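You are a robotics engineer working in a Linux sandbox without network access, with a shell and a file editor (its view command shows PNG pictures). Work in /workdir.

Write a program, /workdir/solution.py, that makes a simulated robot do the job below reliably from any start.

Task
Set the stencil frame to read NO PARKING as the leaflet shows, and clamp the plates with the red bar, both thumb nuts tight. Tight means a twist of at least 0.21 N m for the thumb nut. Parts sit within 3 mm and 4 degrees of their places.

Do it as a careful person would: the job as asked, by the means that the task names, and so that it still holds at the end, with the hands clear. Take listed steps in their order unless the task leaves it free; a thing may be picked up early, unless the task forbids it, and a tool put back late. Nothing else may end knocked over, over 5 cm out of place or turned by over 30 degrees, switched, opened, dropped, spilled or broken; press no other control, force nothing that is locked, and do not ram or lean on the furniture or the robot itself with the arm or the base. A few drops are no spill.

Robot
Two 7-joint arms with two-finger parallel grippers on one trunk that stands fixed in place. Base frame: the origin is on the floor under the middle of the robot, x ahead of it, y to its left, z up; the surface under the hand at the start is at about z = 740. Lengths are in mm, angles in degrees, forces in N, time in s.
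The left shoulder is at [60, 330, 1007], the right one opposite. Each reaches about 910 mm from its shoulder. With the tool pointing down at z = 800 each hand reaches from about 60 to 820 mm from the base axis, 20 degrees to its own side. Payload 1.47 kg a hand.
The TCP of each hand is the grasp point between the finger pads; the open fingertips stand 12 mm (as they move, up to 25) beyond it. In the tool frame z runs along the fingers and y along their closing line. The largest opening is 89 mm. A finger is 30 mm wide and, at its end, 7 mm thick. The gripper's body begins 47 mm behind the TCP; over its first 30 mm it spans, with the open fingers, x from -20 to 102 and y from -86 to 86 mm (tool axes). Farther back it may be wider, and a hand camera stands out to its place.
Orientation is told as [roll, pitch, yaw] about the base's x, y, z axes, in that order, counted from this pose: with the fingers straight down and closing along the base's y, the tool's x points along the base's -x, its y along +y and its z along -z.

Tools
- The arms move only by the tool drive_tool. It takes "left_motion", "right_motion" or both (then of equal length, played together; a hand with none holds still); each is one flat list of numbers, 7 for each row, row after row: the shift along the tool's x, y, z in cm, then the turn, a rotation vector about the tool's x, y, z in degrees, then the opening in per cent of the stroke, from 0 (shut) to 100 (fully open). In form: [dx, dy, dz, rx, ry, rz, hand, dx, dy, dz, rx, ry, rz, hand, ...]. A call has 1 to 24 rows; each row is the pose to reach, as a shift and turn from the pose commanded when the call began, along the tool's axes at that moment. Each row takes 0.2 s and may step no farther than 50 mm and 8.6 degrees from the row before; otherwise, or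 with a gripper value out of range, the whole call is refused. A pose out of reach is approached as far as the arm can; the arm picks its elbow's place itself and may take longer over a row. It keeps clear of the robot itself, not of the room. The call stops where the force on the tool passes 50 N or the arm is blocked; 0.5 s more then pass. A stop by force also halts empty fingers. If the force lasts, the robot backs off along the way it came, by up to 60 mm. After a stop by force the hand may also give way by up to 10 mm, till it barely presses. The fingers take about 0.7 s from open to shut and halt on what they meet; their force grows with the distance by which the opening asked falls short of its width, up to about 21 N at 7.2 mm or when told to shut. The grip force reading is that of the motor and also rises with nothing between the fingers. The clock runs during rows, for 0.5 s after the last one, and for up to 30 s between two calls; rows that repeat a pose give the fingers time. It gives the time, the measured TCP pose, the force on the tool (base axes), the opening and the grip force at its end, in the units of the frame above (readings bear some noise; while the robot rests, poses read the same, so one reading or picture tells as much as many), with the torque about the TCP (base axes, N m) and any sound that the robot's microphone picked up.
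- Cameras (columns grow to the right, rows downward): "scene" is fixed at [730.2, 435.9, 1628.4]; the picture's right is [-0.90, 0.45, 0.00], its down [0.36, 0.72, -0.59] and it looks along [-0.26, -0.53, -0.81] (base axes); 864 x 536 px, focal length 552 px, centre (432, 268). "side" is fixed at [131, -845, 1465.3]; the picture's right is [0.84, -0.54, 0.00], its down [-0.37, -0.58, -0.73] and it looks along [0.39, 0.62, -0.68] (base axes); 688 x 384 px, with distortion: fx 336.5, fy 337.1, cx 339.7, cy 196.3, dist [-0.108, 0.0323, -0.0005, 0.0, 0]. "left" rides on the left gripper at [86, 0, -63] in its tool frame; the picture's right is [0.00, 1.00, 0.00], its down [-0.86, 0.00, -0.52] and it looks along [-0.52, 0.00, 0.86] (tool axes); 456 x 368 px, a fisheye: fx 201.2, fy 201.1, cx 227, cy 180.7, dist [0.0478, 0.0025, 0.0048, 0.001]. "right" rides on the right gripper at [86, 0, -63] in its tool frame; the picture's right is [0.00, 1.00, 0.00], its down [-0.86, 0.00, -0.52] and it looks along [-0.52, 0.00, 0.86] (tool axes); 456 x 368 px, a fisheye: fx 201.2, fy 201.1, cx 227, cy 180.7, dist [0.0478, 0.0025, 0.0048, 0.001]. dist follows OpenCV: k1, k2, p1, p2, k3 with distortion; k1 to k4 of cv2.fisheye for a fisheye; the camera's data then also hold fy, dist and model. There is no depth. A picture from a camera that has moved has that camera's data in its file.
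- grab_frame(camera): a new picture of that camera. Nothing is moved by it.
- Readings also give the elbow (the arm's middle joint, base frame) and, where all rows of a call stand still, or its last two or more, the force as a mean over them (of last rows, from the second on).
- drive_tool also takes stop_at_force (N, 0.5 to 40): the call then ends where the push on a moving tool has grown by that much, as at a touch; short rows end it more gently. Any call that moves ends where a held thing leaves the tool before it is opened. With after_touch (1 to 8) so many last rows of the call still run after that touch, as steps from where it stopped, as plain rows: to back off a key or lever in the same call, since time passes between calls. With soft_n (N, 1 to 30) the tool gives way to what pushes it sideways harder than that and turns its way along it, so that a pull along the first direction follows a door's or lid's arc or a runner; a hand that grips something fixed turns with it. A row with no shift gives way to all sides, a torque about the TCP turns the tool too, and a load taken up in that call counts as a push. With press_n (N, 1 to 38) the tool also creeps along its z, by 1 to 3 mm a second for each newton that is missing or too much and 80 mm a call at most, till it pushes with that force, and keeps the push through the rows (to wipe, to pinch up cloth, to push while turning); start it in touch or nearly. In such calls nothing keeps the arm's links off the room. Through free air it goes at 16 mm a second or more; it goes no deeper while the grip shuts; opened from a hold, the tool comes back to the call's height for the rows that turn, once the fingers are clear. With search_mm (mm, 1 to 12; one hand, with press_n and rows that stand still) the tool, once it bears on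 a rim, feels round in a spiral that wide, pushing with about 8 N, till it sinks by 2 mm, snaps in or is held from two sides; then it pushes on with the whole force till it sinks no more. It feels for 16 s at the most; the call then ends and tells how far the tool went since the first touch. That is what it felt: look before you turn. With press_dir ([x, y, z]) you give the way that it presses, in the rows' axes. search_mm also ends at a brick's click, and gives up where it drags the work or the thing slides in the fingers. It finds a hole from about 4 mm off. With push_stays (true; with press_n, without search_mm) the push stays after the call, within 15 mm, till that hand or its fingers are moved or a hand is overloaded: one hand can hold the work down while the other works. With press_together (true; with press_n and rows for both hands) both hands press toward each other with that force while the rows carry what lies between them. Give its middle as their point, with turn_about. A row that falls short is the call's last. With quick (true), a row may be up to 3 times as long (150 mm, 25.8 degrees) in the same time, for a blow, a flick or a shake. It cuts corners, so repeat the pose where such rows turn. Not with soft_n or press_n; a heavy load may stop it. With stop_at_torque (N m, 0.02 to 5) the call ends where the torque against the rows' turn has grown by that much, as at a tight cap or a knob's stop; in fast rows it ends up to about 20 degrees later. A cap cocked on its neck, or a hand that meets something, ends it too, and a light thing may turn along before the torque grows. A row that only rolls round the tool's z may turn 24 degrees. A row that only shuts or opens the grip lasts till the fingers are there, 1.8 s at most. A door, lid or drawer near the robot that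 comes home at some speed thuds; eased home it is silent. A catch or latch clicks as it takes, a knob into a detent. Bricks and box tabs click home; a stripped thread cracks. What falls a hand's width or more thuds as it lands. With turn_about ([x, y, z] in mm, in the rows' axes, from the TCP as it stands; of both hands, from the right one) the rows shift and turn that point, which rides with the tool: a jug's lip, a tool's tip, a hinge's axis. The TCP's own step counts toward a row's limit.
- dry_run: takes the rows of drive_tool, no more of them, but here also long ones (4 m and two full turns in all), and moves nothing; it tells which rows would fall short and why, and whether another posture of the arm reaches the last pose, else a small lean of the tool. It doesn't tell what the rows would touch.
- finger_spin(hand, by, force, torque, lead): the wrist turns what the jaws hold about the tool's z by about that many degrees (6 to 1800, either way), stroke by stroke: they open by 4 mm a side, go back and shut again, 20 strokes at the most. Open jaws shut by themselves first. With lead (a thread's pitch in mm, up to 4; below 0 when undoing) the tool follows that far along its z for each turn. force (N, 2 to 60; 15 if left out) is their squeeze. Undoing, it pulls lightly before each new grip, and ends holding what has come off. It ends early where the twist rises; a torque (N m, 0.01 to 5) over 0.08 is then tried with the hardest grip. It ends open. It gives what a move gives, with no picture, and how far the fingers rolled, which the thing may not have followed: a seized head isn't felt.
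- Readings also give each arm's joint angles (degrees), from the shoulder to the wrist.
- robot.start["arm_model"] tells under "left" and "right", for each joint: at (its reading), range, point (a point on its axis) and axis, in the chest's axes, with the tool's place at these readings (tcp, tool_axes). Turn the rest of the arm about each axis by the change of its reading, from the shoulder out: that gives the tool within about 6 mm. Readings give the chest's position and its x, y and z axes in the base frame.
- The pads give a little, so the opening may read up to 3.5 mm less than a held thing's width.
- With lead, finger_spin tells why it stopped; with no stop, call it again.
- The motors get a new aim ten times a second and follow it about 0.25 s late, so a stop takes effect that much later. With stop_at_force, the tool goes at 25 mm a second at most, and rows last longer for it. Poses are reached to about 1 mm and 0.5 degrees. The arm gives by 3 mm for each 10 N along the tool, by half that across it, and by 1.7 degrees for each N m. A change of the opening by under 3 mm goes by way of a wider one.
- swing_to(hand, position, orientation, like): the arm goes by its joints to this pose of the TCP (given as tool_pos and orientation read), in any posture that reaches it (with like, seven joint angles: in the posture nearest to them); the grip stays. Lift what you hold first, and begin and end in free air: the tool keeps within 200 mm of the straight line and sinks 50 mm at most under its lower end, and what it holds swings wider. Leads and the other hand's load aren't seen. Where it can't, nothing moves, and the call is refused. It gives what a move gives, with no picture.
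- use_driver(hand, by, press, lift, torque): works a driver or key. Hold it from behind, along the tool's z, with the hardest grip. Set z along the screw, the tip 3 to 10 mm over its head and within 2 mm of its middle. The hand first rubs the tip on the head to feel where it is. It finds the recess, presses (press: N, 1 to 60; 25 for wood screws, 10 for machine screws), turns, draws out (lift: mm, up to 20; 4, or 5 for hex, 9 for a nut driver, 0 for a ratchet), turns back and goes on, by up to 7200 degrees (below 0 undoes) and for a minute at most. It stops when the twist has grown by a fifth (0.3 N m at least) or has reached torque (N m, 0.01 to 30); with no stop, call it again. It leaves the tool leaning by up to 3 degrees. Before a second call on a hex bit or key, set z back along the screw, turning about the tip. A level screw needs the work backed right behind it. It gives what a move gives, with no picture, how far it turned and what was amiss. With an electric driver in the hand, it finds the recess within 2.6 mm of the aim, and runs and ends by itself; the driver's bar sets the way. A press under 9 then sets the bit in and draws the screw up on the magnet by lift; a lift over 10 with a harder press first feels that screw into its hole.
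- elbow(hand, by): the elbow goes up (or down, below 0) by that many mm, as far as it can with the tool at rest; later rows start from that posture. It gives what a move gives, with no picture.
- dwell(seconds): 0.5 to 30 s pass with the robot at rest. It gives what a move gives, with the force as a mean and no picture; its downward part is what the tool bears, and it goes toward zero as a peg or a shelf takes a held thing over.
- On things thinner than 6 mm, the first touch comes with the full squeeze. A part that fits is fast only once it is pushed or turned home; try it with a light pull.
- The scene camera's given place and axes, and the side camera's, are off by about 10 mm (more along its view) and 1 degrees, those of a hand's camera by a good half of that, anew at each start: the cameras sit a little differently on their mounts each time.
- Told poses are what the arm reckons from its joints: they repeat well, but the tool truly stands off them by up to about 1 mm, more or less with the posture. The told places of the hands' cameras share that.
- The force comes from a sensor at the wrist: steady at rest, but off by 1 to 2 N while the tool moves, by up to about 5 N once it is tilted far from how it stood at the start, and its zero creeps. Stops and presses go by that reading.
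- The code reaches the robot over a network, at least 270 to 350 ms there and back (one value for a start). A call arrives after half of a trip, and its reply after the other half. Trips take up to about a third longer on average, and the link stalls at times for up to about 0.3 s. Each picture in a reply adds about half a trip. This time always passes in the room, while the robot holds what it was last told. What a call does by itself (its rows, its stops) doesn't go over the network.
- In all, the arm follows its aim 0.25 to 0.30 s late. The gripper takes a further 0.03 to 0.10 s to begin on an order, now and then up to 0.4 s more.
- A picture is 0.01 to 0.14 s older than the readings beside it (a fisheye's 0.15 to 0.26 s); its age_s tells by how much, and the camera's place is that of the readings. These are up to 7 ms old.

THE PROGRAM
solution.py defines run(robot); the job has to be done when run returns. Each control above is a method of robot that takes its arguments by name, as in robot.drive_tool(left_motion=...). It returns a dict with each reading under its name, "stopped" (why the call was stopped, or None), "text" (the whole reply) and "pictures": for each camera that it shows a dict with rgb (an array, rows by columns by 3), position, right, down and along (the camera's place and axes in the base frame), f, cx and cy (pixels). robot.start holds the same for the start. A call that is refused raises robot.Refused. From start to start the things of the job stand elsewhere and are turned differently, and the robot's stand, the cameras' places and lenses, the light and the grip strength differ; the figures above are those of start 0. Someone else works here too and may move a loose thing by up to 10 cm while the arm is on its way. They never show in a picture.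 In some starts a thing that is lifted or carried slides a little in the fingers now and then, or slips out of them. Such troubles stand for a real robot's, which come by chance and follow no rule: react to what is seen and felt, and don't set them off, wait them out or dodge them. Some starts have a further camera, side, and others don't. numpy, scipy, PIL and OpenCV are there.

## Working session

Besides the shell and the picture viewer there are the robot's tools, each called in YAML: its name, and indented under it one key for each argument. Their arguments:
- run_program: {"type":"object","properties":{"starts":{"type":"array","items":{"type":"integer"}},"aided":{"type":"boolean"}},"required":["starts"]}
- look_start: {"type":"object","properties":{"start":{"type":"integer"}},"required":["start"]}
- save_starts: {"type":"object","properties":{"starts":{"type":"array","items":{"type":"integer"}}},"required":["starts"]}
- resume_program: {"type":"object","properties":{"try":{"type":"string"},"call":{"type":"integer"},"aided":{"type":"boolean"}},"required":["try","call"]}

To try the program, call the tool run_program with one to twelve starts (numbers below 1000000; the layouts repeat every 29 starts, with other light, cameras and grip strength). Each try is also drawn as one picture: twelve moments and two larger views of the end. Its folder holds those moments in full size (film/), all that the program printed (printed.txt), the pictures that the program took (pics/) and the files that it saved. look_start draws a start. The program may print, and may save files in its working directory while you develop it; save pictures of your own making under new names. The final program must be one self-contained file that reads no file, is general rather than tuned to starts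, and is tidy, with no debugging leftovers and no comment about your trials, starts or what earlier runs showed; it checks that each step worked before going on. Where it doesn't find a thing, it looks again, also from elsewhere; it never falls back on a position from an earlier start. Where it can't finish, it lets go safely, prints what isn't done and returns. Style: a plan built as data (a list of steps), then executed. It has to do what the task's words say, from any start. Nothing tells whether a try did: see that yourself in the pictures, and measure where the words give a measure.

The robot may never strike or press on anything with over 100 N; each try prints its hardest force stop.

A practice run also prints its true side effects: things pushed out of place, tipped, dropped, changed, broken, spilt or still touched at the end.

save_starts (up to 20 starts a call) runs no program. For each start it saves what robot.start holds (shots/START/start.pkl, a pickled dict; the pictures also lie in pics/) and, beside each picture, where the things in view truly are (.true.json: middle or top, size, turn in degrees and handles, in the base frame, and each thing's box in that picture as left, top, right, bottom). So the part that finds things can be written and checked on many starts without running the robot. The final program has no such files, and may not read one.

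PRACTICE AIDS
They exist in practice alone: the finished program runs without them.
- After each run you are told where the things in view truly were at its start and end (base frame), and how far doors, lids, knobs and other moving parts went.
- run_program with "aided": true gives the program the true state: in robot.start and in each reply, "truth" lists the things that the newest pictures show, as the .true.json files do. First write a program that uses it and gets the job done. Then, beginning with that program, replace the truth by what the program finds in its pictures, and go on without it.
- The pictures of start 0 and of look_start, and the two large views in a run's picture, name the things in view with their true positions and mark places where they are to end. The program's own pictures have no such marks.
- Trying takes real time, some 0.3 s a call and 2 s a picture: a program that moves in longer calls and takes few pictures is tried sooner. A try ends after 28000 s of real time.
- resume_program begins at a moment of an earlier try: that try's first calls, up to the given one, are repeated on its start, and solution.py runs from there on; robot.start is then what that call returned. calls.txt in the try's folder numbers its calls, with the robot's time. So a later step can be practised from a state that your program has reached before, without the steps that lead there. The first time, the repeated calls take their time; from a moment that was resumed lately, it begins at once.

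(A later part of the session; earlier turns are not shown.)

```bash
cd /workdir && cat src/a_see.py
```

```text
"""Set the stencil frame to NO PARKING and clamp the plates with the red bar and its two thumb nuts.

The parts are found by fitting their edges to pictures of the hand cameras, which are first
calibrated on the frame. PLAN, at the end of the file, lists the leaflet's steps; each is carried
out, checked and, if need be, tried again. Lengths are in mm, angles in degrees, poses are 4 x 4.
"""
from contextlib import suppress
from dataclasses import dataclass, field
from itertools import combinations, product

import cv2
import numpy as np
from numpy.linalg import inv, norm
from scipy.ndimage import gaussian_filter1d
from scipy.optimize import least_squares
from scipy.spatial.transform import Rotation


# ---------------------------------------------------------------------------------------- geometry

def pose(shift=(0, 0, 0), turn=(0, 0, 0)):
    """The pose with this origin and this rotation vector."""
    result = np.eye(4)
    result[:3, :3] = Rotation.from_rotvec(turn, degrees=True).as_matrix()
    result[:3, 3] = shift
    return result


def offset(first, second):
    """Shift and rotation vector that lead from one pose to another, in the first one's axes."""
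    step = inv(first) @ second
    return np.r_[step[:3, 3], Rotation.from_matrix(step[:3, :3]).as_rotvec(degrees=True)]


def between(first, second, share):
    step = share * offset(first, second)
    return first @ pose(step[:3], step[3:])


def placed(where, points):
    return np.asarray(points, float) @ where[:3, :3].T + where[:3, 3]


def raised(where, height):
    return pose((0, 0, height)) @ where


def on_table(x, y, yaw):
    return pose((x, y, TABLE), (0, 0, yaw))


def yaw_of(where):
    return np.degrees(np.arctan2(where[1, 0], where[0, 0]))


def laid_flat(where):
    return on_table(*where[:2, 3], yaw_of(where))


def apart(first, second):
    """The distance between two poses as seen from above."""
    return norm(first[:2, 3] - second[:2, 3])


def unit(vectors):
    return vectors / (norm(vectors, axis=-1, keepdims=True) + 1e-12)


def corners(boxes):
    return np.array([corner for box in boxes for corner in product(*box)], float)


def rays_hit(eye, points, boxes, length=1.0):
    """Which rays from the eye through the points meet a box, within so many times their length."""
    hit = np.zeros(len(points), bool)
    way = points - eye
    way[np.abs(way) < 1e-9] = 1e-9
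    for box in boxes:
        low, high = (np.array(box, float).T - eye)[:, None] / way
        enter, leave = np.minimum(low, high).max(1), np.maximum(low, high).min(1)
        hit |= (enter < leave) & (leave > 0) & (enter < length)
    return hit


# ------------------------------------------------------------------------------------------- parts
# A part's origin is the middle of its underside. On plates and frame, x runs along the text and
# y towards the letters' tops. Boxes are given by their ranges in x, y and z.

TABLE = 740.0
TEXT = "NO PARKING"
POCKET_PITCH = 51.0
POCKET_FLOOR = 4.5
RIM_TOP = 11.0
STUD_X, STUD_Y, STUD_TOP = 271.0, -34.3, 36.0
SHEET = 2.0
TAB_Y = 43.5
BAR_HEIGHT = 16.0
THREAD_PITCH = 1.0
LEAFLET_SLOPE = 62.0

GREY, BRASS, RED, BLUE = range(4)

O_HALF = [(2, 27.5), (5, 27.5), (12, 20.5), (12, -9), (5, -16), (2, -16)]
O_OTHER_HALF = [(-x, y) for x, y in O_HALF]
STEM = [(-12, -17), (-12, 29)]
BOWL = [(-3, 27.5), (6, 27.5), (12, 21.5), (12, 10), (6, 4), (-3, 4)]
STROKES = {
    " ": [],
    "N": [STEM, [(-10, 28), (10, -16)], [(12, -17), (12, 29)]],
    "O": [O_HALF[1:-1], O_OTHER_HALF[1:-1]],
    "P": [STEM, BOWL],
    "A": [[(-12, -17), (-0.5, 29)], [(5, 15), (12, -17)], [(0, -5), (8, -5)]],
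    "R": [STEM, BOWL, [(3, 1), (11.5, -17)]],
    "K": [STEM, [(-3, 8), (10.5, 29)], [(-1, 9), (11.5, -17)]],
    "I": [[(0, -16), (0, 27.5)], [(-6.5, 27.5), (6.5, 27.5)], [(-6.5, -16), (6.5, -16)]],
    "G": [O_OTHER_HALF[1:-1], [(4, 27.5), (6, 27.5), (11, 21.5)], [(6, 3), (12, 3), (12, -9), (5, -16)]],
}


def edge_points(points, tangent, falling, colour, faces=((0, 0, 0), (0, 0, 0))):
    """Rows of: point, tangent, the way in which the colour falls off, two face normals, colour.

    Points with face normals count only while they lie on the part's outline."""
    columns = [points, tangent, falling, *faces, [colour]]
    return np.hstack([np.broadcast_to(c, (len(points), np.shape(c)[-1])) for c in columns]).astype(float)


def line(start, end, spacing, *rest):
    start, end = np.array(start, float), np.array(end, float)
    count = int(norm(end - start) / spacing)
    share = (np.arange(count) + 1.0) / (count + 1)
    return edge_points(start + share[:, None] * (end - start), unit(end - start), *rest)


def circle(centre, radius, sense, colour, cap=None):
    angle = np.radians(np.arange(0, 360, 11.25))
    out = np.c_[np.cos(angle), np.sin(angle), 0 * angle]
    faces = [(out, (0, 0, cap))] if cap else []
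    return edge_points(centre + radius * out, np.cross(out, (0, 0, 1)), sense * out, colour, *faces)


def outline(box, colour):
    """The twelve edges of a box."""
    edges = []
    for (a, b), i, j in product(combinations(range(3), 2), (0, 1), (0, 1)):
        ends = np.array(box, float).T
        ends[:, a], ends[:, b] = box[a][i], box[b][j]
        faces = np.eye(3)[a] * (2 * i - 1), np.eye(3)[b] * (2 * j - 1)
        edges.append(line(*ends, 3.5 + norm(ends[1] - ends[0]) / 100, faces[0] + faces[1], colour, faces))
    return edges


def pocket(index):
    """Where the plate for this letter of the text belongs in the frame."""
    return pose(((index - (len(TEXT) - 1) / 2) * POCKET_PITCH, 0, POCKET_FLOOR))


def stud(side):
    """The top of the stud at the start (-1) or the end (1) of the text."""
    return pose((side * STUD_X, STUD_Y, STUD_TOP))


class Shape:
    def __init__(self, boxes, edges, screens=None):
        self.boxes = boxes
        self.edges = np.vstack(edges)
        self.screens = boxes if screens is None else screens  # what may hide its own edges


PLATE_BOXES = [((-23.6, 23.6), (-45.1, 45.1), (1.2, SHEET)), ((-19.5, 19.5), (42, 45), (SHEET, 20))]
BAR_BOX = ((-286, 286), (-9, 9), (0, BAR_HEIGHT))
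BAR_SEAT = pose((0, STUD_Y, POCKET_FLOOR + SHEET))
HANDLES = [(sorted((side * 266, side * 284)), (-8, 40), (POCKET_FLOOR, 23)) for side in (-1, 1)]
STUDS = [((x - 3, x + 3), (STUD_Y - 3, STUD_Y + 3), (POCKET_FLOOR, STUD_TOP)) for x in (-STUD_X, STUD_X)]
DIVIDERS = [((x - 1.2, x + 1.2), (-23, 46), (POCKET_FLOOR, RIM_TOP)) for x in POCKET_PITCH * np.arange(-5, 6)]


def assembly(fitted):
    """The frame with these parts in it: plates by their place in the text, and "bar"."""
    clamped = "bar" in fitted
    front = -20 if clamped else -45
    edges = [line((-289, 51.3, RIM_TOP), (289, 51.3, RIM_TOP), 8, (0, 1, 0), GREY)]
    edges += [line((x, front, POCKET_FLOOR), (x, 45, POCKET_FLOOR), 3, (x, 0, 0), GREY) for x in (-289, 289)]
    screens = HANDLES + STUDS + DIVIDERS
    if clamped:
        screens.append(BAR_BOX + BAR_SEAT[:3, 3:])
        edges += outline(screens[-1], RED)
    else:
        edges += [line((-289, y, RIM_TOP), (289, y, RIM_TOP), 12, (0, y + 50, 0), GREY) for y in (-51.3, -47.6)]
    for index in range(len(TEXT)):
        if index in fitted:
            screens.append(PLATE_BOXES[1] + pocket(index)[:3, 3:])
            for x in PLATE_BOXES[0][0]:
                edges.append(line(*placed(pocket(index), [(x, front, 1.6), (x, 40, 1.6)]), 8, (x, 0, 0), BRASS))
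        else:
            window = placed(pocket(index), [(-20.5, -24.2, 0), (20.5, -24.2, 0), (20.5, 36, 0), (-20.5, 36, 0)])
            for start, end in zip(window, np.roll(window, -1, 0)):
                edges.append(line(start, end, 7, np.cross((0, 0, 1), end - start), GREY))
    return Shape([((-289, 289), (-53, 53), (0, RIM_TOP))] + HANDLES + STUDS, edges, screens)


FRAME = assembly(())
PLATE = Shape(PLATE_BOXES, [edge for box in PLATE_BOXES for edge in outline(box, BRASS)])
BAR = Shape([BAR_BOX], outline(BAR_BOX, RED) + [circle((x, 0, BAR_HEIGHT), 4, -1, RED) for x in (-STUD_X, STUD_X)], [])
NUT = Shape([((-14, 14), (-14, 14), (0, 18))],
            [circle((0, 0, 18), 5.5, -1, BLUE), circle((0, 0, 17.5), 13.3, 1, BLUE, cap=1),
             circle((0, 0, 6.3), 13.3, 1, BLUE, cap=-1)], [])
# The leaflet's origin is the middle of its lower edge; y runs up the sheet and z out of it.
LEAFLET = Shape([((-210, 210), (0, 297), (-3, 0))],
                [line((-210, 0, 0), (210, 0, 0), 15, (0, -1, 0), GREY)]
                + [line((x, 0, 0), (x, 200, 0), 10, (x, 0, 0), GREY) for x in (-210, 210)], [])


# ------------------------------------------------------------------------------------------ seeing

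CAMERA_MOUNT = pose((86.15, 0, -62.7), (0, -31.13, 0)) @ pose(turn=(0, 0, 90))

# How far a fit may stray from its first guess: along and about the part's x, y and z.
NUDGED = (3, 3, 0.7, 0.15, 0.15, 0.5)
SEATED = (3, 3, 0.5, 0.5, 1, 2)
LYING = (20, 20, 0.3, 0.15, 0.15, 20)
UNCALIBRATED = (20, 20, 10, 1.5, 1.5, 5)
ANYHOW = (20, 20, 15, 15, 15, 20)
MOUNTED = (20, 20, 20, 2, 2, 2)


def fingertip(opening):
    """How far the fingertips stand beyond the TCP."""
    return np.interp(opening, (0, 26, 40, 65, 89), (25, 25, 24, 20, 12.5))


def hand_boxes(opening):
    """What of the hand shows in its own camera, in the tool's axes."""
    tip, half = fingertip(opening), opening / 2
    boxes = [((-45, 45), (-90, 90), (-150, -45))]
    for side in (-1, 1):
        for inner, outer, width, back in ((-0.5, 9, 16, -1), (-0.5, 17, 17, 16), (-3, 45, 20, 44)):
            across = sorted((side * (half + inner), side * (half + outer)))
            boxes.append(((-width, width), across, (-60, tip - back)))
    return boxes


def balanced(rgb):
    """A hand's picture freed of its colour cast, and brightened if it is dark."""
    body = np.median(np.array_split(rgb[-12:], 3, axis=1)[1], axis=(0, 1))  # the gripper's grey body
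    patches = cv2.blur(rgb, (5, 5))[::4, ::4].reshape(-1, 3)
    shades = patches / (body + 1)
    grey = patches[(shades.min(1) > np.maximum(0.17, 0.7 * shades.max(1))) & (patches.max(1) < 240)]
    return rgb / np.median(grey / grey[:, 1:2], axis=0) * max(1, 60 / np.median(grey[:, 1]))


class View:
    """A picture from a hand's fisheye camera."""

    def __init__(self, picture, arm):
        self.arm = arm
        self.hand = hand_boxes(arm.opening)
        self.focal = np.array([picture["f"], picture["fy"]])
        self.centre = np.array([picture["cx"], picture["cy"]])
        self.lens = np.r_[np.asarray(picture["dist"])[::-1], 1.0]
        axes = Rotation.from_matrix(np.c_[picture["right"], picture["down"], picture["along"]])
        self.tool = between(arm.pose, pose(picture["position"], axes.as_rotvec(degrees=True)) @ inv(CAMERA_MOUNT), 0.5)

        red, green, blue = cv2.split(balanced(np.asarray(picture["rgb"], np.float32)))
        self.colours = [np.minimum(np.minimum(red, green), blue), green - blue - 0.2 * (red - green),
                        red - green - 0.5 * (green - blue), blue - red]
        self.colours[BRASS] -= np.maximum(green - red, 0)
        self.light = np.maximum(red, blue) + 25

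    @property
    def camera(self):
        return self.tool @ self.arm.mount

    def project(self, points):
        local = placed(inv(self.camera), points)
        aside = norm(local[..., :2], axis=-1, keepdims=True) + 1e-9
        angle = np.arctan2(aside, local[..., 2:])
        return self.centre + self.focal * local[..., :2] / aside * angle * np.polyval(self.lens, angle ** 2)

    def in_picture(self, pixels):
        inside = (pixels > 5) & (pixels < np.array(self.light.shape[::-1]) - 6)
        return inside.all(-1) & (norm((pixels - self.centre) / self.focal, axis=-1) < 1.09)

    def shows(self, points, screens=()):
        """Which points are in the picture and hidden by neither the hand nor a (pose, boxes) pair."""
        shown = self.in_picture(self.project(points))
        for where, boxes in [(self.tool, self.hand), *screens]:
            back = inv(where)
            shown[shown] = ~rays_hit(placed(back, self.camera[:3, 3]), placed(back, points[shown]), boxes)
        return shown

    def share(self, colour):
        """A picture of how surely each pixel has that colour, from 0 to 1."""
        return np.clip((self.colours[colour] / self.light - 0.08) / 0.14, 0, 1)

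    def match_edges(self, shape, where, span, screens):
        """Seek the shape's edges within span mm of where they should be.

        Gives for each point in view: how it moves across its edge as the part moves, how many
        pixels off the edge was found, and whether it was."""
        point, tangent, falling, face_a, face_b, colour = np.hsplit(shape.edges, [3, 6, 9, 12, 15])
        eye = placed(inv(where), self.camera[:3, 3])
        sight = unit(eye - point)
        across = unit(np.cross(tangent, sight))
        across *= np.sign((across * falling).sum(1, keepdims=True))
        turning = (face_a * sight).sum(1) * (face_b * sight).sum(1) < 0
        keep = np.where(face_a.any(1), turning & ~rays_hit(eye, point + 1.5 * across, shape.screens, 2.0),
                        ~rays_hit(eye, point - across, shape.screens))
        keep &= ~rays_hit(eye, point + 0.2 * across, shape.screens)
        keep &= (sight @ where[2, :3] > 0.4) & self.shows(placed(where, point), screens)
        for other, boxes in screens:
            if boxes is shape.boxes:  # no edge shows against another part of the same kind
                step = inv(other) @ where
                keep &= ~rays_hit(placed(step, eye), placed(step, point + 1.5 * across), boxes, np.inf)
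        if not keep.any():
            return np.zeros((0, 6)), np.zeros(0), np.zeros(0, bool)
        point, tangent, across, colour = point[keep], tangent[keep], across[keep], colour[keep, 0]

        pixel = self.project(placed(where, point))
        along = unit(self.project(placed(where, point + 0.1 * tangent)) - pixel)
        normal = along[:, ::-1] * (1, -1)
        scale = 10 * ((self.project(placed(where, point + 0.1 * across)) - pixel) * normal).sum(1, keepdims=True)
        normal, scale = normal * np.sign(scale), np.abs(scale)
        reach = np.maximum(span * scale, 2.0)
        steps = np.arange(-np.ceil(reach.max()) - 2.5, np.ceil(reach.max()) + 2.6, 0.25)
        profile = np.zeros((len(point), len(steps)))
        for which in np.unique(colour):
            rows = colour == which
            for beside in (-1.5, -0.5, 0.5, 1.5):
                grid = (pixel + beside * along)[rows, None] + steps[:, None] * normal[rows, None]
                profile[rows] += sample(self.colours[int(which)], grid) / 4

        slope = -gaussian_filter1d(profile, 2.5, axis=1, order=1)
        peaks = (slope >= np.roll(slope, 1, 1)) & (slope >= np.roll(slope, -1, 1)) & (np.abs(steps) <= reach)
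        rows = np.arange(len(point))
        best = 9 + np.argmax((peaks * slope * (1 - 0.4 * np.abs(steps) / reach))[:, 9:-9], axis=1)
        before, at, after = (slope[rows, best + k] for k in (-1, 0, 1))
        miss = steps[best] + 0.125 * (before - after) / np.minimum(before - 2 * at + after, -1e-6)
        inner, outer = profile[rows, best - 8], profile[rows, best + 8]
        found = peaks[rows, best] & (inner - outer > np.maximum(9, np.where(colour == GREY, 0.12, 0.4) * inner))
        return scale * np.c_[across, np.radians(np.cross(point, across))], miss, found


def sample(image, pixels):
    return cv2.remap(image, pixels.astype(np.float32), None, cv2.INTER_LINEAR, borderMode=cv2.BORDER_REPLICATE)


@dataclass
class Fit:
    pose: np.ndarray
    support: float  # the share of the edge points in view that lie on an edge in the picture
    in_view: int = 0

    def evidence(self):
        """How many more edge points speak for the pose than against it."""
        return (2 * self.support - 1) * self.in_view


NO_FIT = Fit(np.eye(4), 0.0)


def reaches_from(span):
    """How far from the model edges are sought, round by round."""
    return span, span, span / 2, span / 4, 1.0, 1.0


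def best_step(matches, reach, strayed, slack):
    """The step that best brings the matched points onto their edges, and the share that it does."""
    motion, miss, found = (np.concatenate(column) for column in zip(*matches))
    motion, miss, step = motion[found], miss[found], np.zeros(len(slack))
    if found.sum() < 12:
        return step, 0.0
    firmness, scale = 1 / np.square(slack), norm(motion[:, :3], axis=1)
    for narrowing in (1, 2, 3, 5, 8):
        tolerance = np.maximum(0.3, scale * reach / narrowing)
        weighted = motion.T * 6 / (1 + ((miss - motion @ step) / tolerance) ** 2) ** 2
        step = np.linalg.solve(weighted @ motion + np.diag(firmness), weighted @ miss - firmness * strayed)
    return step, np.sum(np.abs(miss - motion @ step) < 0.4 + 0.6 * scale) / len(found)


def fit(shape, guess, views, slack, span=6.0, screens=()):
    """Move the shape from the guessed pose till its edges lie on those in the pictures."""
    where = guess
    for reach in reaches_from(span):
        matches = [view.match_edges(shape, where, reach, screens) for view in views]
        step, support = best_step(matches, reach, offset(guess, where), slack)
        if not support:
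            return Fit(guess, 0.0)
        where = where @ pose(step[:3], step[3:])
    return Fit(where, support, sum(len(found) for _, _, found in matches))


def best_of(fits):
    return max(fits, key=lambda found: found.support, default=NO_FIT)


class TopView:
    """A level grid in front of the robot, on which pictures are laid and searched for patterns."""
    CELL = 3.0

    def __init__(self, height, near=None, radius=0):
        low, high = ((120, -900), (1080, 900)) if near is None else (near[:2, 3] - radius, near[:2, 3] + radius)
        x, y = np.meshgrid(*(np.arange(a, b, self.CELL) for a, b in zip(low, high)))
        self.points = np.dstack([x, y, np.full_like(x, TABLE + height)])

    def lay(self, views, image_of, screens=()):
        """The mean of what the views show of each cell; steep, close views count most."""
        total, weights = np.zeros((2, *self.points.shape[:2]), np.float32)
        coarse = self.points[1::3, 1::3]
        for view in views:
            sight = view.camera[:3, 3] - coarse
            weight = view.shows(coarse.reshape(-1, 3), screens).reshape(coarse.shape[:2]) * unit(sight)[..., 2] ** 6
            weight = cv2.resize(weight, total.shape[::-1], interpolation=cv2.INTER_NEAREST)
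            total += weight * sample(image_of(view), view.project(self.points))
            weights += weight
        return total / np.maximum(weights, 1e-9), weights > 0.003

    def search(self, image, pattern, yaws, count, spacing):
        """The poses at which the image is most like the pattern, best first, with their scores.

        The pattern is painted from rectangles (x range, y range, 1 for high or -1 for low)."""
        half = int(max(np.hypot(np.abs(xs).max(), np.abs(ys).max()) for xs, ys, _ in pattern) / self.CELL) + 1
        cells = self.CELL * np.dstack(np.meshgrid(*[np.arange(-half, half + 1)] * 2))
        score, best_yaw = np.full(image.shape, -1, np.float32), np.zeros(image.shape)
        for yaw in yaws:
            x, y = np.moveaxis(cells @ pose(turn=(0, 0, yaw))[:2, :2], 2, 0)
            paint = np.zeros(x.shape, np.float32)
            for xs, ys, value in pattern:
                paint[(x > xs[0]) & (x < xs[1]) & (y > ys[0]) & (y < ys[1])] = value
            paint /= np.where(paint > 0, np.sum(paint > 0), np.sum(paint < 0))
            match = cv2.filter2D(image.astype(np.float32), -1, paint, borderType=cv2.BORDER_CONSTANT)
            best_yaw[match > score] = yaw
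            score = np.maximum(score, match)
        places = []
        while len(places) < count and score.max() > 0.12:
            cell = np.unravel_index(score.argmax(), score.shape)
            places.append(on_table(*self.points[cell][:2], best_yaw[cell]))
            score[norm(self.points - self.points[cell], axis=2) < spacing] = -1
        return places


def find_frame(view, slack, near=None, fitted=(), screens=()):
    """The frame: light metal round ten dark windows, with the studs' rail the wider one."""
    top, shape = TopView(POCKET_FLOOR, near, 420), assembly(fitted)
    grey, shown = top.lay([view], lambda v: 40 * np.log(cv2.blur(v.colours[GREY], (2, 2)) + 10))
    ground = cv2.medianBlur(np.where(shown, grey, np.percentile(grey[shown], 40)).astype(np.uint8), 71)
    pattern = [((-304, 304), (-66, 66), -1), ((-289, 289), (-52, 52), 1)]
    for index in range(len(TEXT)):
        x = pocket(index)[0, 3]
        pattern.append(((x - 23, x + 23), (-45, 45), -1) if index in fitted else ((x - 20, x + 20), (-24, 36), -1))
    yaws = np.arange(0, 180, 2) if near is None else yaw_of(near) + np.arange(-20, 21, 2)
    metal = shown * np.clip((grey - ground) / 16, 0, 1)
    guesses = [guess for half_turn in ((0, 180) if near is None else (0,))
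               for guess in top.search(metal, pattern, yaws + half_turn, 3, 30)]
    rough = max((fit(shape, guess, [view], slack, span, screens) for guess in guesses for span in (4, 10)),
                key=Fit.evidence, default=NO_FIT)
    shifted = [rough.pose @ pose((shift, 0, 0)) for shift in POCKET_PITCH * np.arange(-2.4, 2.5, 0.2)]
    return max((fit(shape, guess, [view], slack, 5, screens) for guess in shifted), key=Fit.evidence)


def find_leaflet(views):
    """The leaflet: a white sheet that rises from the dark table."""
    top = TopView(0)
    grey, shown = top.lay(views, lambda view: view.colours[GREY])
    white = shown * (np.clip(grey / np.percentile(grey[shown], 35) - 1.2, 0, 1) - 0.5)
    pattern = [((-250, 250), (-30, 20), -1), ((-210, 210), (0, 40), 1)]
    guesses = top.search(white, pattern, np.arange(-135, -44, 3), 6, 60)
    return best_of(fit(LEAFLET, guess @ pose((0, 0, 2), (LEAFLET_SLOPE, 0, 0)), views, (20, 20, 20, 2, 5, 5), 15)
                   for guess in guesses)


def stencil(letter):
    """The letter's cut-out as a picture over LETTER_GRID."""
    fine = np.zeros(8 * np.array(LETTER_GRID.shape[:2]), np.uint8)
    for stroke in STROKES[letter]:
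        cv2.polylines(fine, [np.int32((stroke - LETTER_GRID[0, 0, :2]) * 4 + 4)], False, 255, 25)
    return cv2.GaussianBlur(fine, (0, 0), 4)[4::8, 4::8].ravel() / 255


LETTER_GRID = np.dstack(np.meshgrid(np.arange(-19.0, 20, 2), np.arange(-37.0, 38, 2), SHEET))
STENCILS = {letter: stencil(letter) for letter in STROKES}


def read_letter(where, views, screens):
    """The letter cut into the plate at this pose, and how like its stencil it looks, up to 1."""
    points = placed(where, LETTER_GRID).reshape(-1, 3)
    total, weights = np.zeros((2, len(points)))
    for view in views:
        sight = view.camera[:3, 3] - where[:3, 3]
        sharpness = (max(0.0, sight @ where[:3, 2]) * 1e4 / norm(sight) ** 3) ** 2
        weight = sharpness * view.shows(points, [(where, PLATE_BOXES[1:]), *screens])
        if weight.any():
            brass = sample(view.colours[BRASS], view.project(points)[None])[0]
            total += weight * np.clip(1 - brass / max(5.0, np.percentile(brass[weight > 0], 70)), 0, 1)
            weights += weight
    shown = weights > 0
    if shown.mean() < 0.6:
        return None, 0.0
    cut = total[shown] / weights[shown]
    x, y, _ = LETTER_GRID.reshape(-1, 3)[shown].T / 30
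    shading = np.column_stack([x ** i * y ** j for i in range(3) for j in range(4 - i)])
    columns = np.column_stack([cut] + [cutout[shown] for cutout in STENCILS.values()])
    cut, *cutouts = (columns - shading @ np.linalg.lstsq(shading, columns, rcond=None)[0]).T
    likeness = dict(zip(STENCILS, unit(np.array(cutouts)) @ unit(cut)))
    likeness[" "] = 1 - 7 * np.abs(cut).mean()
    return max(likeness.items(), key=lambda item: item[1])


def pocket_shows(letter, goal, views, screens):
    """Whether the plate with this letter lies at this pose, and not shifted onto a divider or a rim."""
    guesses = [goal @ pose((0, 4 * side, 3 * abs(side)), (4 * side, 0, 0)) for side in (0, 1, -1)]
    found = best_of(fit(PLATE, guess, views, SEATED, 3, screens) for guess in guesses)
    return (found.support > 0.68 and np.all(np.abs(offset(goal, found.pose)[:2]) < (1.9, 2.3))
            and read_letter(found.pose, views, screens)[0] == letter)


def loose_fits(shape, guess, views, screens, span=6.0):
    """Fits of a loose part: as lying flat and, less readily believed, as lying askew on something."""
    height = guess[2, 3] - TABLE
    flat = fit(shape, raised(laid_flat(guess), height * (height > 3)), views, LYING, span, screens)
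    askew = [best_of(fit(shape, start, views, ANYHOW, reach, screens) for reach in (2.5, 5, 9))
             for start in (guess, flat.pose) if flat.support < 0.93]
    return [flat] + [Fit(found.pose, found.support - 0.1) for found in askew
                     if -3 < placed(found.pose, corners(shape.boxes))[:, 2].min() - TABLE < 26]


@dataclass(eq=False)
class Part:
    name: str  # a plate's letter, "bar" or "nut"
    shape: Shape
    pose: np.ndarray
    failed: list = field(default_factory=list)  # the kinds of grasp that did not get it from where it lies


def identify_plate(guess, views, screens):
    """The plate that lies about here, either way round, or None."""
    readings = []
    for half_turn in (0, 180):
        for found in loose_fits(PLATE, guess @ pose(turn=(0, 0, half_turn)), views, screens):
            letter, likeness = read_letter(found.pose, views, screens)
            if found.support > 0.55 and likeness > 0.65:
                readings.append((found.support + likeness, Part(letter, PLATE, found.pose)))
    return max(readings, key=lambda reading: reading[0], default=(0, None))[1]


def closest(views, shape, where, screens):
    """The three views that show a part at this pose from closest by."""
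    showing = [view for view in views if view.shows(placed(where, corners(shape.boxes)), screens).mean() > 0.5]
    return sorted(showing, key=lambda view: norm(view.camera[:3, 3] - where[:3, 3]))[:3]


def find_plates(views, screens, near=None):
    top = TopView(SHEET, near, 250)
    brass, _ = top.lay(views, lambda view: view.share(BRASS), screens)
    pattern = [((-32, 32), (-54, 54), -1), ((-23.5, 23.5), (-45, 45), 1), ((-15, 15), (-30, 30), 0)]
    plates = []
    for guess in top.search(brass, pattern, range(0, 180, 6), 20, 44):
        readings = (identify_plate(guess, [view], screens) for view in closest(views, PLATE, guess, screens))
        plate = next(filter(None, readings), None)
        if plate and all(apart(plate.pose, other.pose) > 35 for other in plates):
            plates.append(plate)
    return plates


def find_bar(views, screens):
    top = TopView(BAR_HEIGHT - 3)
    red, _ = top.lay(views, lambda view: view.share(RED))
    pattern = [((-330, 330), (-25, 25), -1), ((-286, 286), (-11, 11), 1)]
    found = best_of(found for guess in top.search(red, pattern, np.arange(0, 180, 1.5), 1, 50)
                    for found in loose_fits(BAR, guess, views, screens, 12))
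    return [Part("bar", BAR, found.pose)] if found.support > 0.3 else []


def find_nuts(views, screens, near=None):
    top = TopView(14, near, 250)
    blue, _ = top.lay(views, lambda view: view.share(BLUE))
    pattern = [((-26, 26), (-26, 26), -1), ((-19, 19), (-19, 19), 0), ((-13, 13), (-13, 13), 1)]
    fits = [best_of(found for view in closest(views, NUT, guess, screens)
                    for found in loose_fits(NUT, guess, [view], screens))
            for guess in top.search(blue, pattern, [0], 5, 26)]
    return [Part("nut", NUT, found.pose) for found in fits if found.support > 0.6]
```

```bash
cd /workdir && cat src/b_move.py; sed -n 288,300p src/c_job.py; cat dev/wrap.py; cat dev/x5.py
```

```text
def rough_mount(arm, sightings):
    """The camera mount and frame pose with which these (tool, frame in the camera's axes) pairs agree."""
    first = sightings[0][0] @ CAMERA_MOUNT @ sightings[0][1]
    marks = corners([((-50, 100, 190, 280), (-45, 45), (POCKET_FLOOR,))])
    marks[:, 0] *= np.sign(arm.side * first[1, 0])

    def poses(values):
        return CAMERA_MOUNT @ pose(values[:3], values[3:6]), on_table(*values[6:])

    def misses(values):
        mount, frame = poses(values)
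        gaps = [unit(placed(inv(tool @ mount) @ frame, marks)) - unit(placed(seen, marks)) for tool, seen in sightings]
        return np.r_[200 * np.ravel(gaps), values[:6] / MOUNTED]

    return poses(least_squares(misses, np.r_[np.zeros(6), first[:2, 3], yaw_of(first)], loss="soft_l1").x)


def fit_mount(arm, views, mount, guess):
    """Move the frame and the camera's mount together till the frame's edges fit all the views."""
    arm.mount, frame = mount, guess
    for reach in reaches_from(4.0):
        matches = []
        for view in views:
            motion, miss, found = view.match_edges(FRAME, frame, reach, ())
            seen = inv(view.camera) @ frame
            lever = np.column_stack([offset(pose(way[:3], way[3:]) @ seen, seen) for way in np.eye(6) / 100]) * 100
            matches.append((np.c_[motion, motion @ lever], miss, found))
        strayed = np.r_[offset(guess, frame), offset(CAMERA_MOUNT, arm.mount)]
        step, support = best_step(matches, reach, strayed, 0.4 * np.r_[LYING, MOUNTED])
        frame, arm.mount = frame @ pose(step[:3], step[3:6]), arm.mount @ pose(step[6:9], step[9:])
    return Fit(frame, support), arm.mount


def calibrate(arm, views, near):
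    """Set the arm's camera mount from views of the frame, which lies about here; gives its pose."""
    guesses = [near @ pose(shift) for shift in product(range(-20, 21, 10), (-12, 0, 12), [0])]
    sightings = []
    for view in views:
        found = best_of(fit(FRAME, guess, [view], UNCALIBRATED, 8) for guess in guesses)
        sightings.append((view.tool, inv(view.camera) @ found.pose))
    trials = [fit_mount(arm, views, *rough_mount(arm, pair)) for pair in combinations(sightings, 2)]
    found, arm.mount = max(trials, key=lambda trial: trial[0].support)
    return Fit(laid_flat(found.pose), found.support)


# ------------------------------------------------------------------------------------------ moving

DOWN = pose(turn=(0, 180, 0))
FULL_OPENING = 88.9
WRIST_BEHIND, WRIST_ASIDE = 246.7, 76.0
STRETCH_RANGE = (135.0, 638.0)
WINDING_RANGE = (25.0, 335.0)
ROWS_PER_CALL = 24
TOUCH = 4.0


class Trouble(Exception):
    """A step did not go as it should."""


def require(condition, complaint):
    if not condition:
        raise Trouble(complaint)


def hand_balls(opening):
    """The hand as balls (x, y, z, radius) in the tool's axes."""
    tip, half = fingertip(opening), opening / 2
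    balls = [(84, 0, -68, 24), (50, 0, -90, 30), (0, 0, -140, 65), (0, 0, -WRIST_BEHIND, 70)]
    for side in (-1, 1):
        balls += [(x, side * (half + 3.5), tip - 3.5, 3.5) for x in (-11, -4, 4, 11)]
        balls += [(0, side * (half + 6), tip - 32, 16), (0, side * (half + 22), -38, 26), (0, side * 35, -88, 42)]
    return np.array(balls)


def clearance(where, balls, obstacles):
    """The least gap between balls that ride with a pose and the boxes of (pose, boxes) pairs."""
    gap = np.inf
    for origin, boxes in obstacles:
        centres = placed(inv(origin) @ where, balls[:, :3])[:, None]
        low, high = np.moveaxis(np.array(boxes, float), 2, 0)
        gap = min(gap, np.min(norm(centres - np.clip(centres, low, high), axis=2) - balls[:, 3:]))
    return gap


def paced(curve, step=42.0, turn=7.6):
    """One pose for each row along curve(0) to curve(1), starting and ending gently."""
    shares = np.linspace(0, 1, 121)
    poses = [curve(share) for share in shares]
    steps = np.array([offset(a, b) for a, b in zip(poses, poses[1:])])
    effort = np.r_[0, np.cumsum(np.maximum(norm(steps[:, :3], axis=1) / step, norm(steps[:, 3:], axis=1) / turn))]
    speeds = np.r_[0.5, np.ones(int(effort[-1])), 0.5]
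    return [curve(share) for share in np.interp(np.cumsum(speeds) / speeds.sum() * effort[-1], effort, shares)]


class Arm:
    """What is known of one arm, and what it can reach.

    A stance is a tool pose as: azimuth about the shoulder, distance from it, height, winding of the
    wrist, and lean as a rotation vector. Moves between stances keep the joints within their ranges."""

    def __init__(self, name, side, start):
        self.name, self.side = name, side
        self.shoulder = np.array(start["chest position"]) + np.array([60, side * 330, 0]) @ start["chest axes"]
        self.mount = CAMERA_MOUNT
        self.read(start)
        self.aim, self.grip = self.pose, self.opening

    def read(self, reply):
        turn = Rotation.from_euler("xyz", reply[f"{self.name}_orientation"], degrees=True)
        self.pose = pose(reply[f"{self.name}_tool_pos"], turn.as_rotvec(degrees=True)) @ DOWN
        self.opening = reply[f"{self.name}_opening"]
        self.joints = reply[f"{self.name}_joint angles"]

    def holds_something(self):
        return self.grip == 0 and self.opening > 1

    def rows(self, path):
        hand = min(100, 100 * self.grip / FULL_OPENING)
        return np.ravel([[*offset(self.aim, where) / (10, 10, 10, 1, 1, 1), hand] for where in path]).tolist()

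    def reckon_aim(self, path, stopped):
        """Keep track of the commanded pose, drawing it to the measured one so that it cannot drift."""
        aims = path[-1:]
        if stopped:
            aims = [between(a, b, share) for a, b in zip([self.aim, *path], path) for share in np.linspace(0, 1, 21)]
        aim = min(aims, key=lambda where: norm(offset(where, self.pose)))
        self.aim = between(aim, self.pose, 0.15) if norm(offset(aim, self.pose)) < 4 else self.pose

    def stance(self, where):
        x, y, _ = where[:3, 3] - self.shoulder
        azimuth = np.degrees(np.arctan2(y, x))
        yaw = np.degrees(np.arctan2(-where[0, 1], where[1, 1]))
        lean = offset(pose(turn=(0, 0, yaw)), where @ DOWN)[3:]
        return np.r_[azimuth, np.hypot(x, y), where[2, 3], self.side * (yaw - azimuth) % 360, lean]

    def pose_at(self, azimuth, distance, height, winding, *lean):
        x, y = self.shoulder[:2] + distance * pose(turn=(0, 0, azimuth))[:2, 0]
        return pose((x, y, height), (0, 0, azimuth + self.side * winding)) @ pose(turn=lean or (0, 0, 0)) @ DOWN

    def upright(self, place, winding):
        return self.pose_at(*self.stance(pose(place) @ DOWN)[:3], winding)

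    def wrist(self, where):
        """Where the wrist stands from the shoulder with the tool at this pose: along its z, and across."""
        x, y, z = placed(inv(where), self.shoulder)
        return -z - WRIST_BEHIND, np.hypot(x, y) - WRIST_ASIDE

    def stretch(self, where):
        return np.hypot(*self.wrist(where))

    def wrist_bend(self, where):
        """The angle between forearm and tool; the arm steers badly where it is near zero."""
        along, across = self.wrist(where)
        forearm = np.interp(self.stretch(where), (200, 360, 520, 640), (70, 62, 46, 24))
        return np.degrees(np.arctan2(across, along)) - forearm

    def reaches(self, where):
        return (STRETCH_RANGE[0] < self.stretch(where) < STRETCH_RANGE[1]
                and WINDING_RANGE[0] < self.stance(where)[3] < WINDING_RANGE[1])


class Hands:
    """The robot's two arms, and the calls that move them."""

    def __init__(self, robot):
        self.robot = robot
        self.arms = [Arm("left", 1, robot.start), Arm("right", -1, robot.start)]

    def call(self, control, **arguments):
        try:
            reply = getattr(self.robot, control)(**arguments)
        except self.robot.Refused as refusal:
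            raise Trouble(f"{control} was refused: {refusal}") from refusal
        for arm in self.arms:
            arm.read(reply)
        return reply

    def look(self, arm):
        return View(self.robot.grab_frame(camera=arm.name)["pictures"][arm.name], arm)

    def drive(self, paths, **options):
        """Lead each arm through its list of poses, all in step; gives why they stopped, if they did."""
        for first in range(0, max(map(len, paths.values())), ROWS_PER_CALL):
            legs = {arm: path[first:first + ROWS_PER_CALL] for arm, path in paths.items()}
            motions = {f"{arm.name}_motion": arm.rows(leg) for arm, leg in legs.items()}
            stopped = self.call("drive_tool", **motions, **options)["stopped"]
            for arm, leg in legs.items():
                arm.reckon_aim(leg, stopped)
            if stopped:
                return stopped
        return None

    def follow(self, paths):
        """Drive through free air, and check that the arms arrive."""
        stopped = self.drive(paths)
        require(not stopped, f"the move was stopped: {stopped}")
        for arm, path in paths.items():
            require(norm(offset(arm.pose, path[-1])) < 6, f"the {arm.name} arm fell short")

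    def move(self, targets, step=25.0):
        """Go straight to nearby poses."""
        starts = {arm: arm.aim for arm in targets}
        ways = np.array([offset(starts[arm], target) for arm, target in targets.items()])
        count = 1 + int(max(norm(ways[:, :3], axis=1).max() / step, norm(ways[:, 3:], axis=1).max() / 6))
        shares = np.arange(1, count + 1) / count
        self.follow({arm: [between(starts[arm], target, share) for share in shares] for arm, target in targets.items()})

    def lift(self, arms, height):
        self.move({arm: raised(arm.aim, height) for arm in arms}, step=16.0)

    def lower(self, targets, step=2.0, force=TOUCH):
        """Sink plumb onto the targets, slowly; gives whether something was touched on the way."""
        drop = max(arm.pose[2, 3] - target[2, 3] for arm, target in targets.items())
        heights = np.linspace(drop, 0, int(np.clip(drop / step + 2, 2, ROWS_PER_CALL - 1)))
        paths = {arm: [between(arm.aim, raised(target, drop), 0.5)] + [raised(target, height) for height in heights]
                 for arm, target in targets.items()}
        return bool(self.drive(paths, stop_at_force=force))

    def wiggle(self, arms, radius):
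        """Go round in a level spiral and back to its middle."""
        spiral = [pose(pose(turn=(0, 0, 1080 * share))[:3, 0] * radius * share) for share in np.linspace(0, 1, 46)]
        self.drive({arm: [step @ arm.aim for step in spiral] + [arm.aim] * 2 for arm in arms})

    def press(self, arm, **search):
        """Press down lightly; with search_mm, feel round till the held thing sinks."""
        self.drive({arm: [arm.aim] * 8}, press_n=8, **search)
        arm.aim = arm.pose

    def spin(self, arm, angle, torque):
        """Screw in what is between the fingers; gives whether the twist rose to the torque."""
        reply = self.call("finger_spin", hand=arm.name, by=float(angle), torque=torque, lead=THREAD_PITCH)
        arm.aim, arm.grip = arm.pose, arm.opening
        return "rose to the torque" in (reply["stopped"] or "")

    def set_grip(self, arms, opening):
        for arm in arms:
            arm.grip = opening
        self.drive({arm: [arm.aim] * 2 for arm in arms})

    def swing(self, arm, target):
        """Go by the joints, ending with the elbow up."""
        azimuth, _, _, winding = arm.stance(target)[:4]
        turn = Rotation.from_matrix((target @ DOWN)[:3, :3]).as_euler("xyz", degrees=True)
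        reply = self.call("swing_to", hand=arm.name, position=target[:3, 3].tolist(), orientation=turn.tolist(),
                          like=[float(-arm.side * azimuth), 0, 0, 130, 0, 50, float(winding - 180)])
        arm.reckon_aim([target], reply["stopped"])
        require(not reply["stopped"], f"the swing was stopped: {reply['stopped']}")

    def travel(self, arm, target, obstacles, load=()):
        """Go to a far pose, drawing the hand in on the way as far as the obstacles need."""
        balls = np.vstack([hand_balls(arm.grip), *([*point, 0] for point in load)])
        if abs(np.prod(np.sin(np.radians(arm.joints[1:3])))) > 0.3:  # the elbow has swung aside
            self.call("elbow", hand=arm.name, by=150)
        self.follow({arm: self.route(arm, target, balls, obstacles)})

    @staticmethod
    def route(arm, target, balls, obstacles):
        start, end = arm.stance(arm.aim), arm.stance(target)
        start[3] += 360 * np.round((arm.joints[6] + 180 - start[3]) / 360)
        margin = min(25, *(clearance(where, balls, obstacles) - 3 for where in (arm.pose, target)))
        for rise, limit in product((0, 100, 250), (900, 600, 520, 440, 360, 290)):
            knots = np.array([start, start, end, end])
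            knots[1:3, 1] = np.minimum(knots[1:3, 1], limit)
            knots[1:3, 2] += rise
            path = paced(lambda share: arm.pose_at(*(np.interp(3 * share, range(4), column) for column in knots.T)))
            if all(clearance(where, balls, obstacles) > margin and arm.stretch(where) < STRETCH_RANGE[1] + 4
                   for where in path):
                return path
        raise Trouble(f"there is no free way for the {arm.name} hand")

    def carry(self, arm, part, grasp, held, goal):
        """Bring the held part over a pose; gives a view from there and how the part now sits."""
        try:
            self.go(arm, raised(goal, HOVER) @ inv(held), placed(held, corners(part.shape.boxes)))
        finally:
            part.pose = laid_flat(arm.pose @ held)
        view = self.hands.look(arm)
        found = best_of(fit(part.shape, view.tool @ held, [view], grasp.slack, span, self.screens(part))
                        for span in (3, 6, 12))
        require(found.support > 0.5, "the part is no longer in the fingers")
        return view, inv(view.tool) @ found.pose



# ==== development wrapper
import pickle, time, os, sys, traceback
np.set_printoptions(precision=2, suppress=True, linewidth=200)
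RESUME = @RESUME@
import builtins
def print(*a):
    with open('log.txt', 'a') as f: builtins.print(*a, file=f)
    if not str(a[0]).startswith((' ', 'STEP')): builtins.print(*[str(x)[:150] for x in a])
LOG = dict(views=[], calls=0, clock=0.0)
SH = dict(PLATE=PLATE, BAR=BAR, NUT=NUT, FRAME=FRAME, LEAFLET=LEAFLET)
def shname(s): return [k for k, v in SH.items() if v is s][0] if any(v is s for v in SH.values()) else 'FRAME'
def p6(w): return np.r_[w[:3, 3], Rotation.from_matrix(w[:3, :3]).as_euler('xyz', degrees=True)]
class Spy:
    def __init__(s, r): s.r = r; s.start = r.start; s.Refused = r.Refused
    def __getattr__(s, name):
        def f(**kw):
            LOG['calls'] += 1
            rep = getattr(s.r, name)(**kw)
            LOG['clock'] = rep.get('clock', LOG['clock'])
            who = [fr.name for fr in traceback.extract_stack()[-6:-1] if fr.name not in ('call', 'drive', 'carry_out', 'run', 'g', 'look')]
            if name != 'grab_frame':
                hs = [h for h in ('left', 'right') if h + '_motion' in kw or kw.get('hand') == h]
                print(f"  c{LOG['calls']} t{LOG['clock']} {name[:5]} {'>'.join(who[-3:])}", *[f"{h[0]} {rep[h+'_tool_pos']} {rep[h+'_orientation']} F{rep[h+'_wrist_force']} T{rep[h+'_torque']} o{rep[h+'_opening']}/{rep[h+'_finger_force']} q{np.round(rep[h+'_joint angles']).astype(int)}" for h in hs], ('STOP ' + str(rep['stopped']).replace('the force on the tool changed by as much as was asked','touch').split('; the commanded')[0]) if rep['stopped'] else '')
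                extra = [l for l in rep['text'].split('\n') if not l.startswith(('left_', 'right_', 'clock', 'chest', 'left joints', 'right joints', 'stopped in'))]
                if extra: print('   TEXT', ' | '.join(extra))
            return rep
        return f
_look = Hands.look
def look(self, arm):
    rep = self.robot.grab_frame(camera=arm.name); pic = rep['pictures'][arm.name]
    LOG['views'].append(dict(pic=pic, name=arm.name, pose=arm.pose, opening=arm.opening, mount=arm.mount, truth=rep.get('truth'), call=LOG['calls'], who=sys._getframe(1).f_code.co_name, fits=[]))
    print(f"  c{LOG['calls']} view {len(LOG['views'])-1} {arm.name} {LOG['views'][-1]['who']}")
    return View(pic, arm)
Hands.look = look
_ra = Arm.reckon_aim
def ra(self, path, stopped):
    e = p6(self.pose @ DOWN) - p6(path[-1] @ DOWN); print(f"   miss {self.name[0]} {e}"); _ra(self, path, stopped)
Arm.reckon_aim = ra
_fit = fit
def fit(shape, guess, views, slack, span=6.0, screens=()):
    r = _fit(shape, guess, views, slack, span, screens)
    names = [fr.name for fr in traceback.extract_stack()]
    if not any(n.startswith(('find_', 'calibrate')) for n in names):
        print(f"   fit {shname(shape)} {r.support:.2f} d{offset(guess, r.pose)} at{p6(r.pose)}")
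        if LOG['views']: LOG['views'][-1]['fits'].append((shname(shape), guess, r.pose, r.support, slack, span, list(screens)))
    return r
_cal = calibrate
def calibrate(arm, views, near):
    r = _cal(arm, views, near); print(f"   calibrate {arm.name} {r.support:.2f} at{p6(r.pose)} near{p6(near)}"); return r
def state(job):
    P = lambda p: (p.name, shname(p.shape), p.pose)
    return dict(frame=job.frame, leaflet=job.leaflet, loose=[P(p) for p in job.loose], fitted={k: P(p) for k, p in job.fitted.items()}, mounts=[a.mount for a in job.arms], grips=[a.grip for a in job.arms], calls=LOG['calls'])
def run(robot):
    job = Job(Spy(robot)); first = 0; states = {}; t0 = time.time()
    if RESUME:
        first = RESUME[1]; s = pickle.load(open(f'/workdir/runs/{RESUME[0]}/states.pkl', 'rb'))[first]
        P = lambda t: Part(t[0], SH[t[1]], t[2])
        job.frame, job.leaflet, job.loose, job.fitted = s['frame'], s['leaflet'], [P(t) for t in s['loose']], {k: P(t) for k, t in s['fitted'].items()}
        for a, m, g in zip(job.arms, s['mounts'], s['grips']): a.mount, a.grip = m, g
        LOG['calls'] = s['calls']
    try:
        if 'explore' in globals(): return explore(job)
        for number, step in list(enumerate(PLAN, 1))[max(0, first - 1):]:
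            states[number] = state(job)
            print(f"STEP {number} {step[0]} after call {LOG['calls']} t={LOG['clock']} real={time.time()-t0:.0f}")
            if not carry_out(job, *step):
                print('GAVE UP'); break
            if number == 1:
                print(' mounts', *[offset(CAMERA_MOUNT, a.mount) for a in job.arms]); print(' frame', p6(job.frame), 'leaflet', p6(job.leaflet))
                print(' parts', [(p.name, *np.round(p6(p.pose)[[0, 1, 5]]).astype(int).tolist()) for p in job.loose])
        else:
            states[len(PLAN) + 1] = state(job); print(f"ALL DONE calls {LOG['calls']} t={LOG['clock']} real={time.time()-t0:.0f}")
    finally:
        pickle.dump(states, open('states.pkl', 'wb'))
        for v in LOG['views']: v['pic'] = dict(v['pic'], rgb=cv2.imencode('.png', np.asarray(v['pic']['rgb']))[1])
        pickle.dump(LOG['views'], open('views.pkl', 'wb'))
def explore(job):
    H=job.hands
    job.loose=[max((p for p in job.loose if p.name=='nut'),key=lambda p:p.pose[1,3])]
    def drop(job,x,y):
        arm, nut, grasp, held, goal = job.fetch("nut", job.frame @ stud(-1))
        goal[:2,3]=placed(job.frame,(x,y,0))[:2]
        job.carry(arm, nut, grasp, held, raised(goal, -20))
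        H.set_grip([arm],40); job.sources={}; nut.pose=laid_flat(job.frame @ stud(-1)); H.set_grip([arm],0); job.recover()
    for k,(x,y) in enumerate(((-330,-50),(-292,-30),(-262,10),(-235,-25),(-280,-48),(-200,45))):
        print(f'STEP {k+30} drop'); ok=carry_out(job,f'drop {k}',drop,x,y); print('dropped',k,ok)
        if not ok: return
    print('STEP 40 x'); print('result',carry_out(job,*PLAN[13]))
```

```bash
cd /workdir && for d in runs/0{11,14,15,16,20,27,28,31}_*; do f=$d/log.txt; [ -f $f ] && grep -hE "no longer in the fingers|held thing|left the" $f | grep -v '^ ' | cut -c1-70 | sed "s|^|$(basename $d) |"; done | head -60; ls runs | tail -3
```

```text
011_start14 set plate 8, 'I': the move was stopped: stopped in row 11 (right hand)
014_start1 set plate 9, 'N': the move was stopped: stopped in row 2 (right hand):
014_start4 set plate 5, 'A': the move was stopped: stopped in row 1 (right hand):
014_start4 lay the bar over the studs: the move was stopped: stopped in row 1 (le
015_start15 set plate 7, 'K': the move was stopped: stopped in row 1 (left hand): 
015_start5 set plate 4, 'P': the move was stopped: stopped in row 1 (left hand): 
015_start8 set plate 3, ' ': the move was stopped: stopped in row 6 (left hand): 
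016_start18 set plate 1, 'N': the move was stopped: stopped in row 11 (left hand):
016_start18 set plate 6, 'R': the move was stopped: stopped in row 11 (left hand):
016_start23 set plate 2, 'O': the move was stopped: stopped in row 1 (right hand):
016_start23 set plate 8, 'I': the move was stopped: stopped in row 7 (right hand):
016_start290 set plate 4, 'P': the move was stopped: stopped in row 1 (left hand): 
016_start290 set plate 9, 'N': the move was stopped: stopped in row 2 (right hand):
016_start304 set plate 1, 'N': the move was stopped: stopped in row 1 (left hand): 
016_start304 set plate 4, 'P': the move was stopped: stopped in row 2 (left hand): 
016_start304 set plate 5, 'A': the move was stopped: stopped in row 1 (right hand):
016_start304 set plate 5, 'A': the move was stopped: stopped in row 14 (right hand)
016_start5 set plate 1, 'N': the move was stopped: stopped in row 1 (left hand): 
016_start5 set plate 9, 'N': the move was stopped: stopped in row 16 (right hand)
016_start5 check the text: the move was stopped: stopped in row 1 (right hand): t
020_start581 set plate 5, 'A': the move was stopped: stopped in row 1 (right hand):
020_start588 set plate 4, 'P': the move was stopped: stopped in row 1 (left hand): 
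020_start591 set plate 5, 'A': the move was stopped: stopped in row 12 (right hand)
020_start597 set plate 4, 'P': the move was stopped: stopped in row 11 (left hand):
020_start597 set plate 5, 'A': the move was stopped: stopped in row 11 (right hand)
027_start32 set plate 8, 'I': the move was stopped: stopped in row 1 (right hand):
027_start32 set plate 10, 'G': the move was stopped: stopped in row 1 (right hand)
027_start584 set plate 8, 'I': the move was stopped: stopped in row 20 (right hand)
027_start63 set plate 2, 'O': the move was stopped: stopped in row 1 (right hand):
027_start63 set plate 5, 'A': the move was stopped: stopped in row 1 (right hand):
027_start63 set plate 6, 'R': the move was stopped: stopped in row 10 (left hand):
027_start63 set plate 6, 'R': the move was stopped: stopped in row 1 (right hand):
027_start63 set plate 9, 'N': the move was stopped: stopped in row 1 (right hand):
027_start7006 set plate 8, 'I': the move was stopped: stopped in row 1 (right hand):
027_start7078 set plate 1, 'N': the move was stopped: stopped in row 1 (left hand): 
027_start7078 set plate 3, ' ': the move was stopped: stopped in row 1 (left hand): 
028_start584 lay the bar over the studs: the move was stopped: stopped in row 1 (le
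031_start1174 set plate 5, 'A': the move was stopped: stopped in row 1 (right hand):
031_start1178 set plate 2, 'O': the move was stopped: stopped in row 11 (right hand)
031_start1188 set plate 3, ' ': the move was stopped: stopped in row 7 (right hand):
031_start32 check the text: the move was stopped: stopped in row 1 (right hand): t
031_start1188
031_start32
032_start1185
```

```bash
cd /workdir && sed -n 270,290p src/c_job.py; python3 -m pyflakes --version; python3 -m pycodestyle --version; awk 'length>120{print FILENAME": "FNR}' src/*.py
```

```text
        self.hands.lift(targets, HOVER)

    def pick(self, arm, part, grasp):
        """Take a loose part and lift it; gives its pose in the tool's axes."""
        arm.grip = grasp.opening
        hover, views = raised(part.pose @ grasp.hold, HOVER), []
        turns = [] if self.lies_free(part) else [70, -70, 40, -40]
        turned = [arm.pose_at(*arm.stance(hover) + (0, 0, 10, turn, 0, 0, 0)) for turn in turns]
        for place in [*self.roomy(arm, turned)[:1], hover]:
            self.go(arm, place)
            views.append(self.hands.look(arm))
        require(self.confirm(part, views), "the part does not lie where it was seen")
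        part.failed.append(grasp.kind)
        self.take({arm: part.pose @ grasp.hold})
        part.failed.clear()
        held = inv(self.sources[arm]) @ part.pose
        held[1, 3] = inv(grasp.hold)[1, 3]
        return held

    def carry(self, arm, part, grasp, held, goal):
        """Bring the held part over a pose; gives a view from there and how the part now sits."""
python3.13: No module named pyflakes
python3.13: No module named pycodestyle
```

```bash
cd /workdir && for d in runs/0{11,14,15,16,20,27,28,31}_*; do f=$d/log.txt; [ -f $f ] && grep -hE "the move was stopped" $f | grep -v '^ ' | sed -E 's/the move was stopped: stopped in//' | cut -c1-130 | sed "s|^|$(basename $d) |"; done | awk -F: '{print $NF}' | cut -c1-50 | sort | uniq -c; grep -h "lay the bar over the studs: the move" runs/014_start4/log.txt | cut -c1-300; grep -hE "nut.*:" runs/0{11,14,15,16,20,27,31}_*/log.txt | grep -v '^ ' | grep -v STEP | sort | uniq -c
```

```text
     41  the held thing left the tool; the commanded pose 
lay the bar over the studs: the move was stopped: stopped in row 1 (left hand): the held thing left the tool; the commanded pose is now the measured one
      8 check that the first nut is still tight: the frame is not where it was
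      2 set the first nut on its stud: the part does not lie where it was seen
      1 set the second nut on its stud: the fingers closed on nothing
      2 set the second nut on its stud: the frame is not where it was
      3 set the second nut on its stud: the part does not lie where it was seen
      1 set the second nut on its stud: the right arm fell short
      8 tighten the second nut: the frame is not where it was
```

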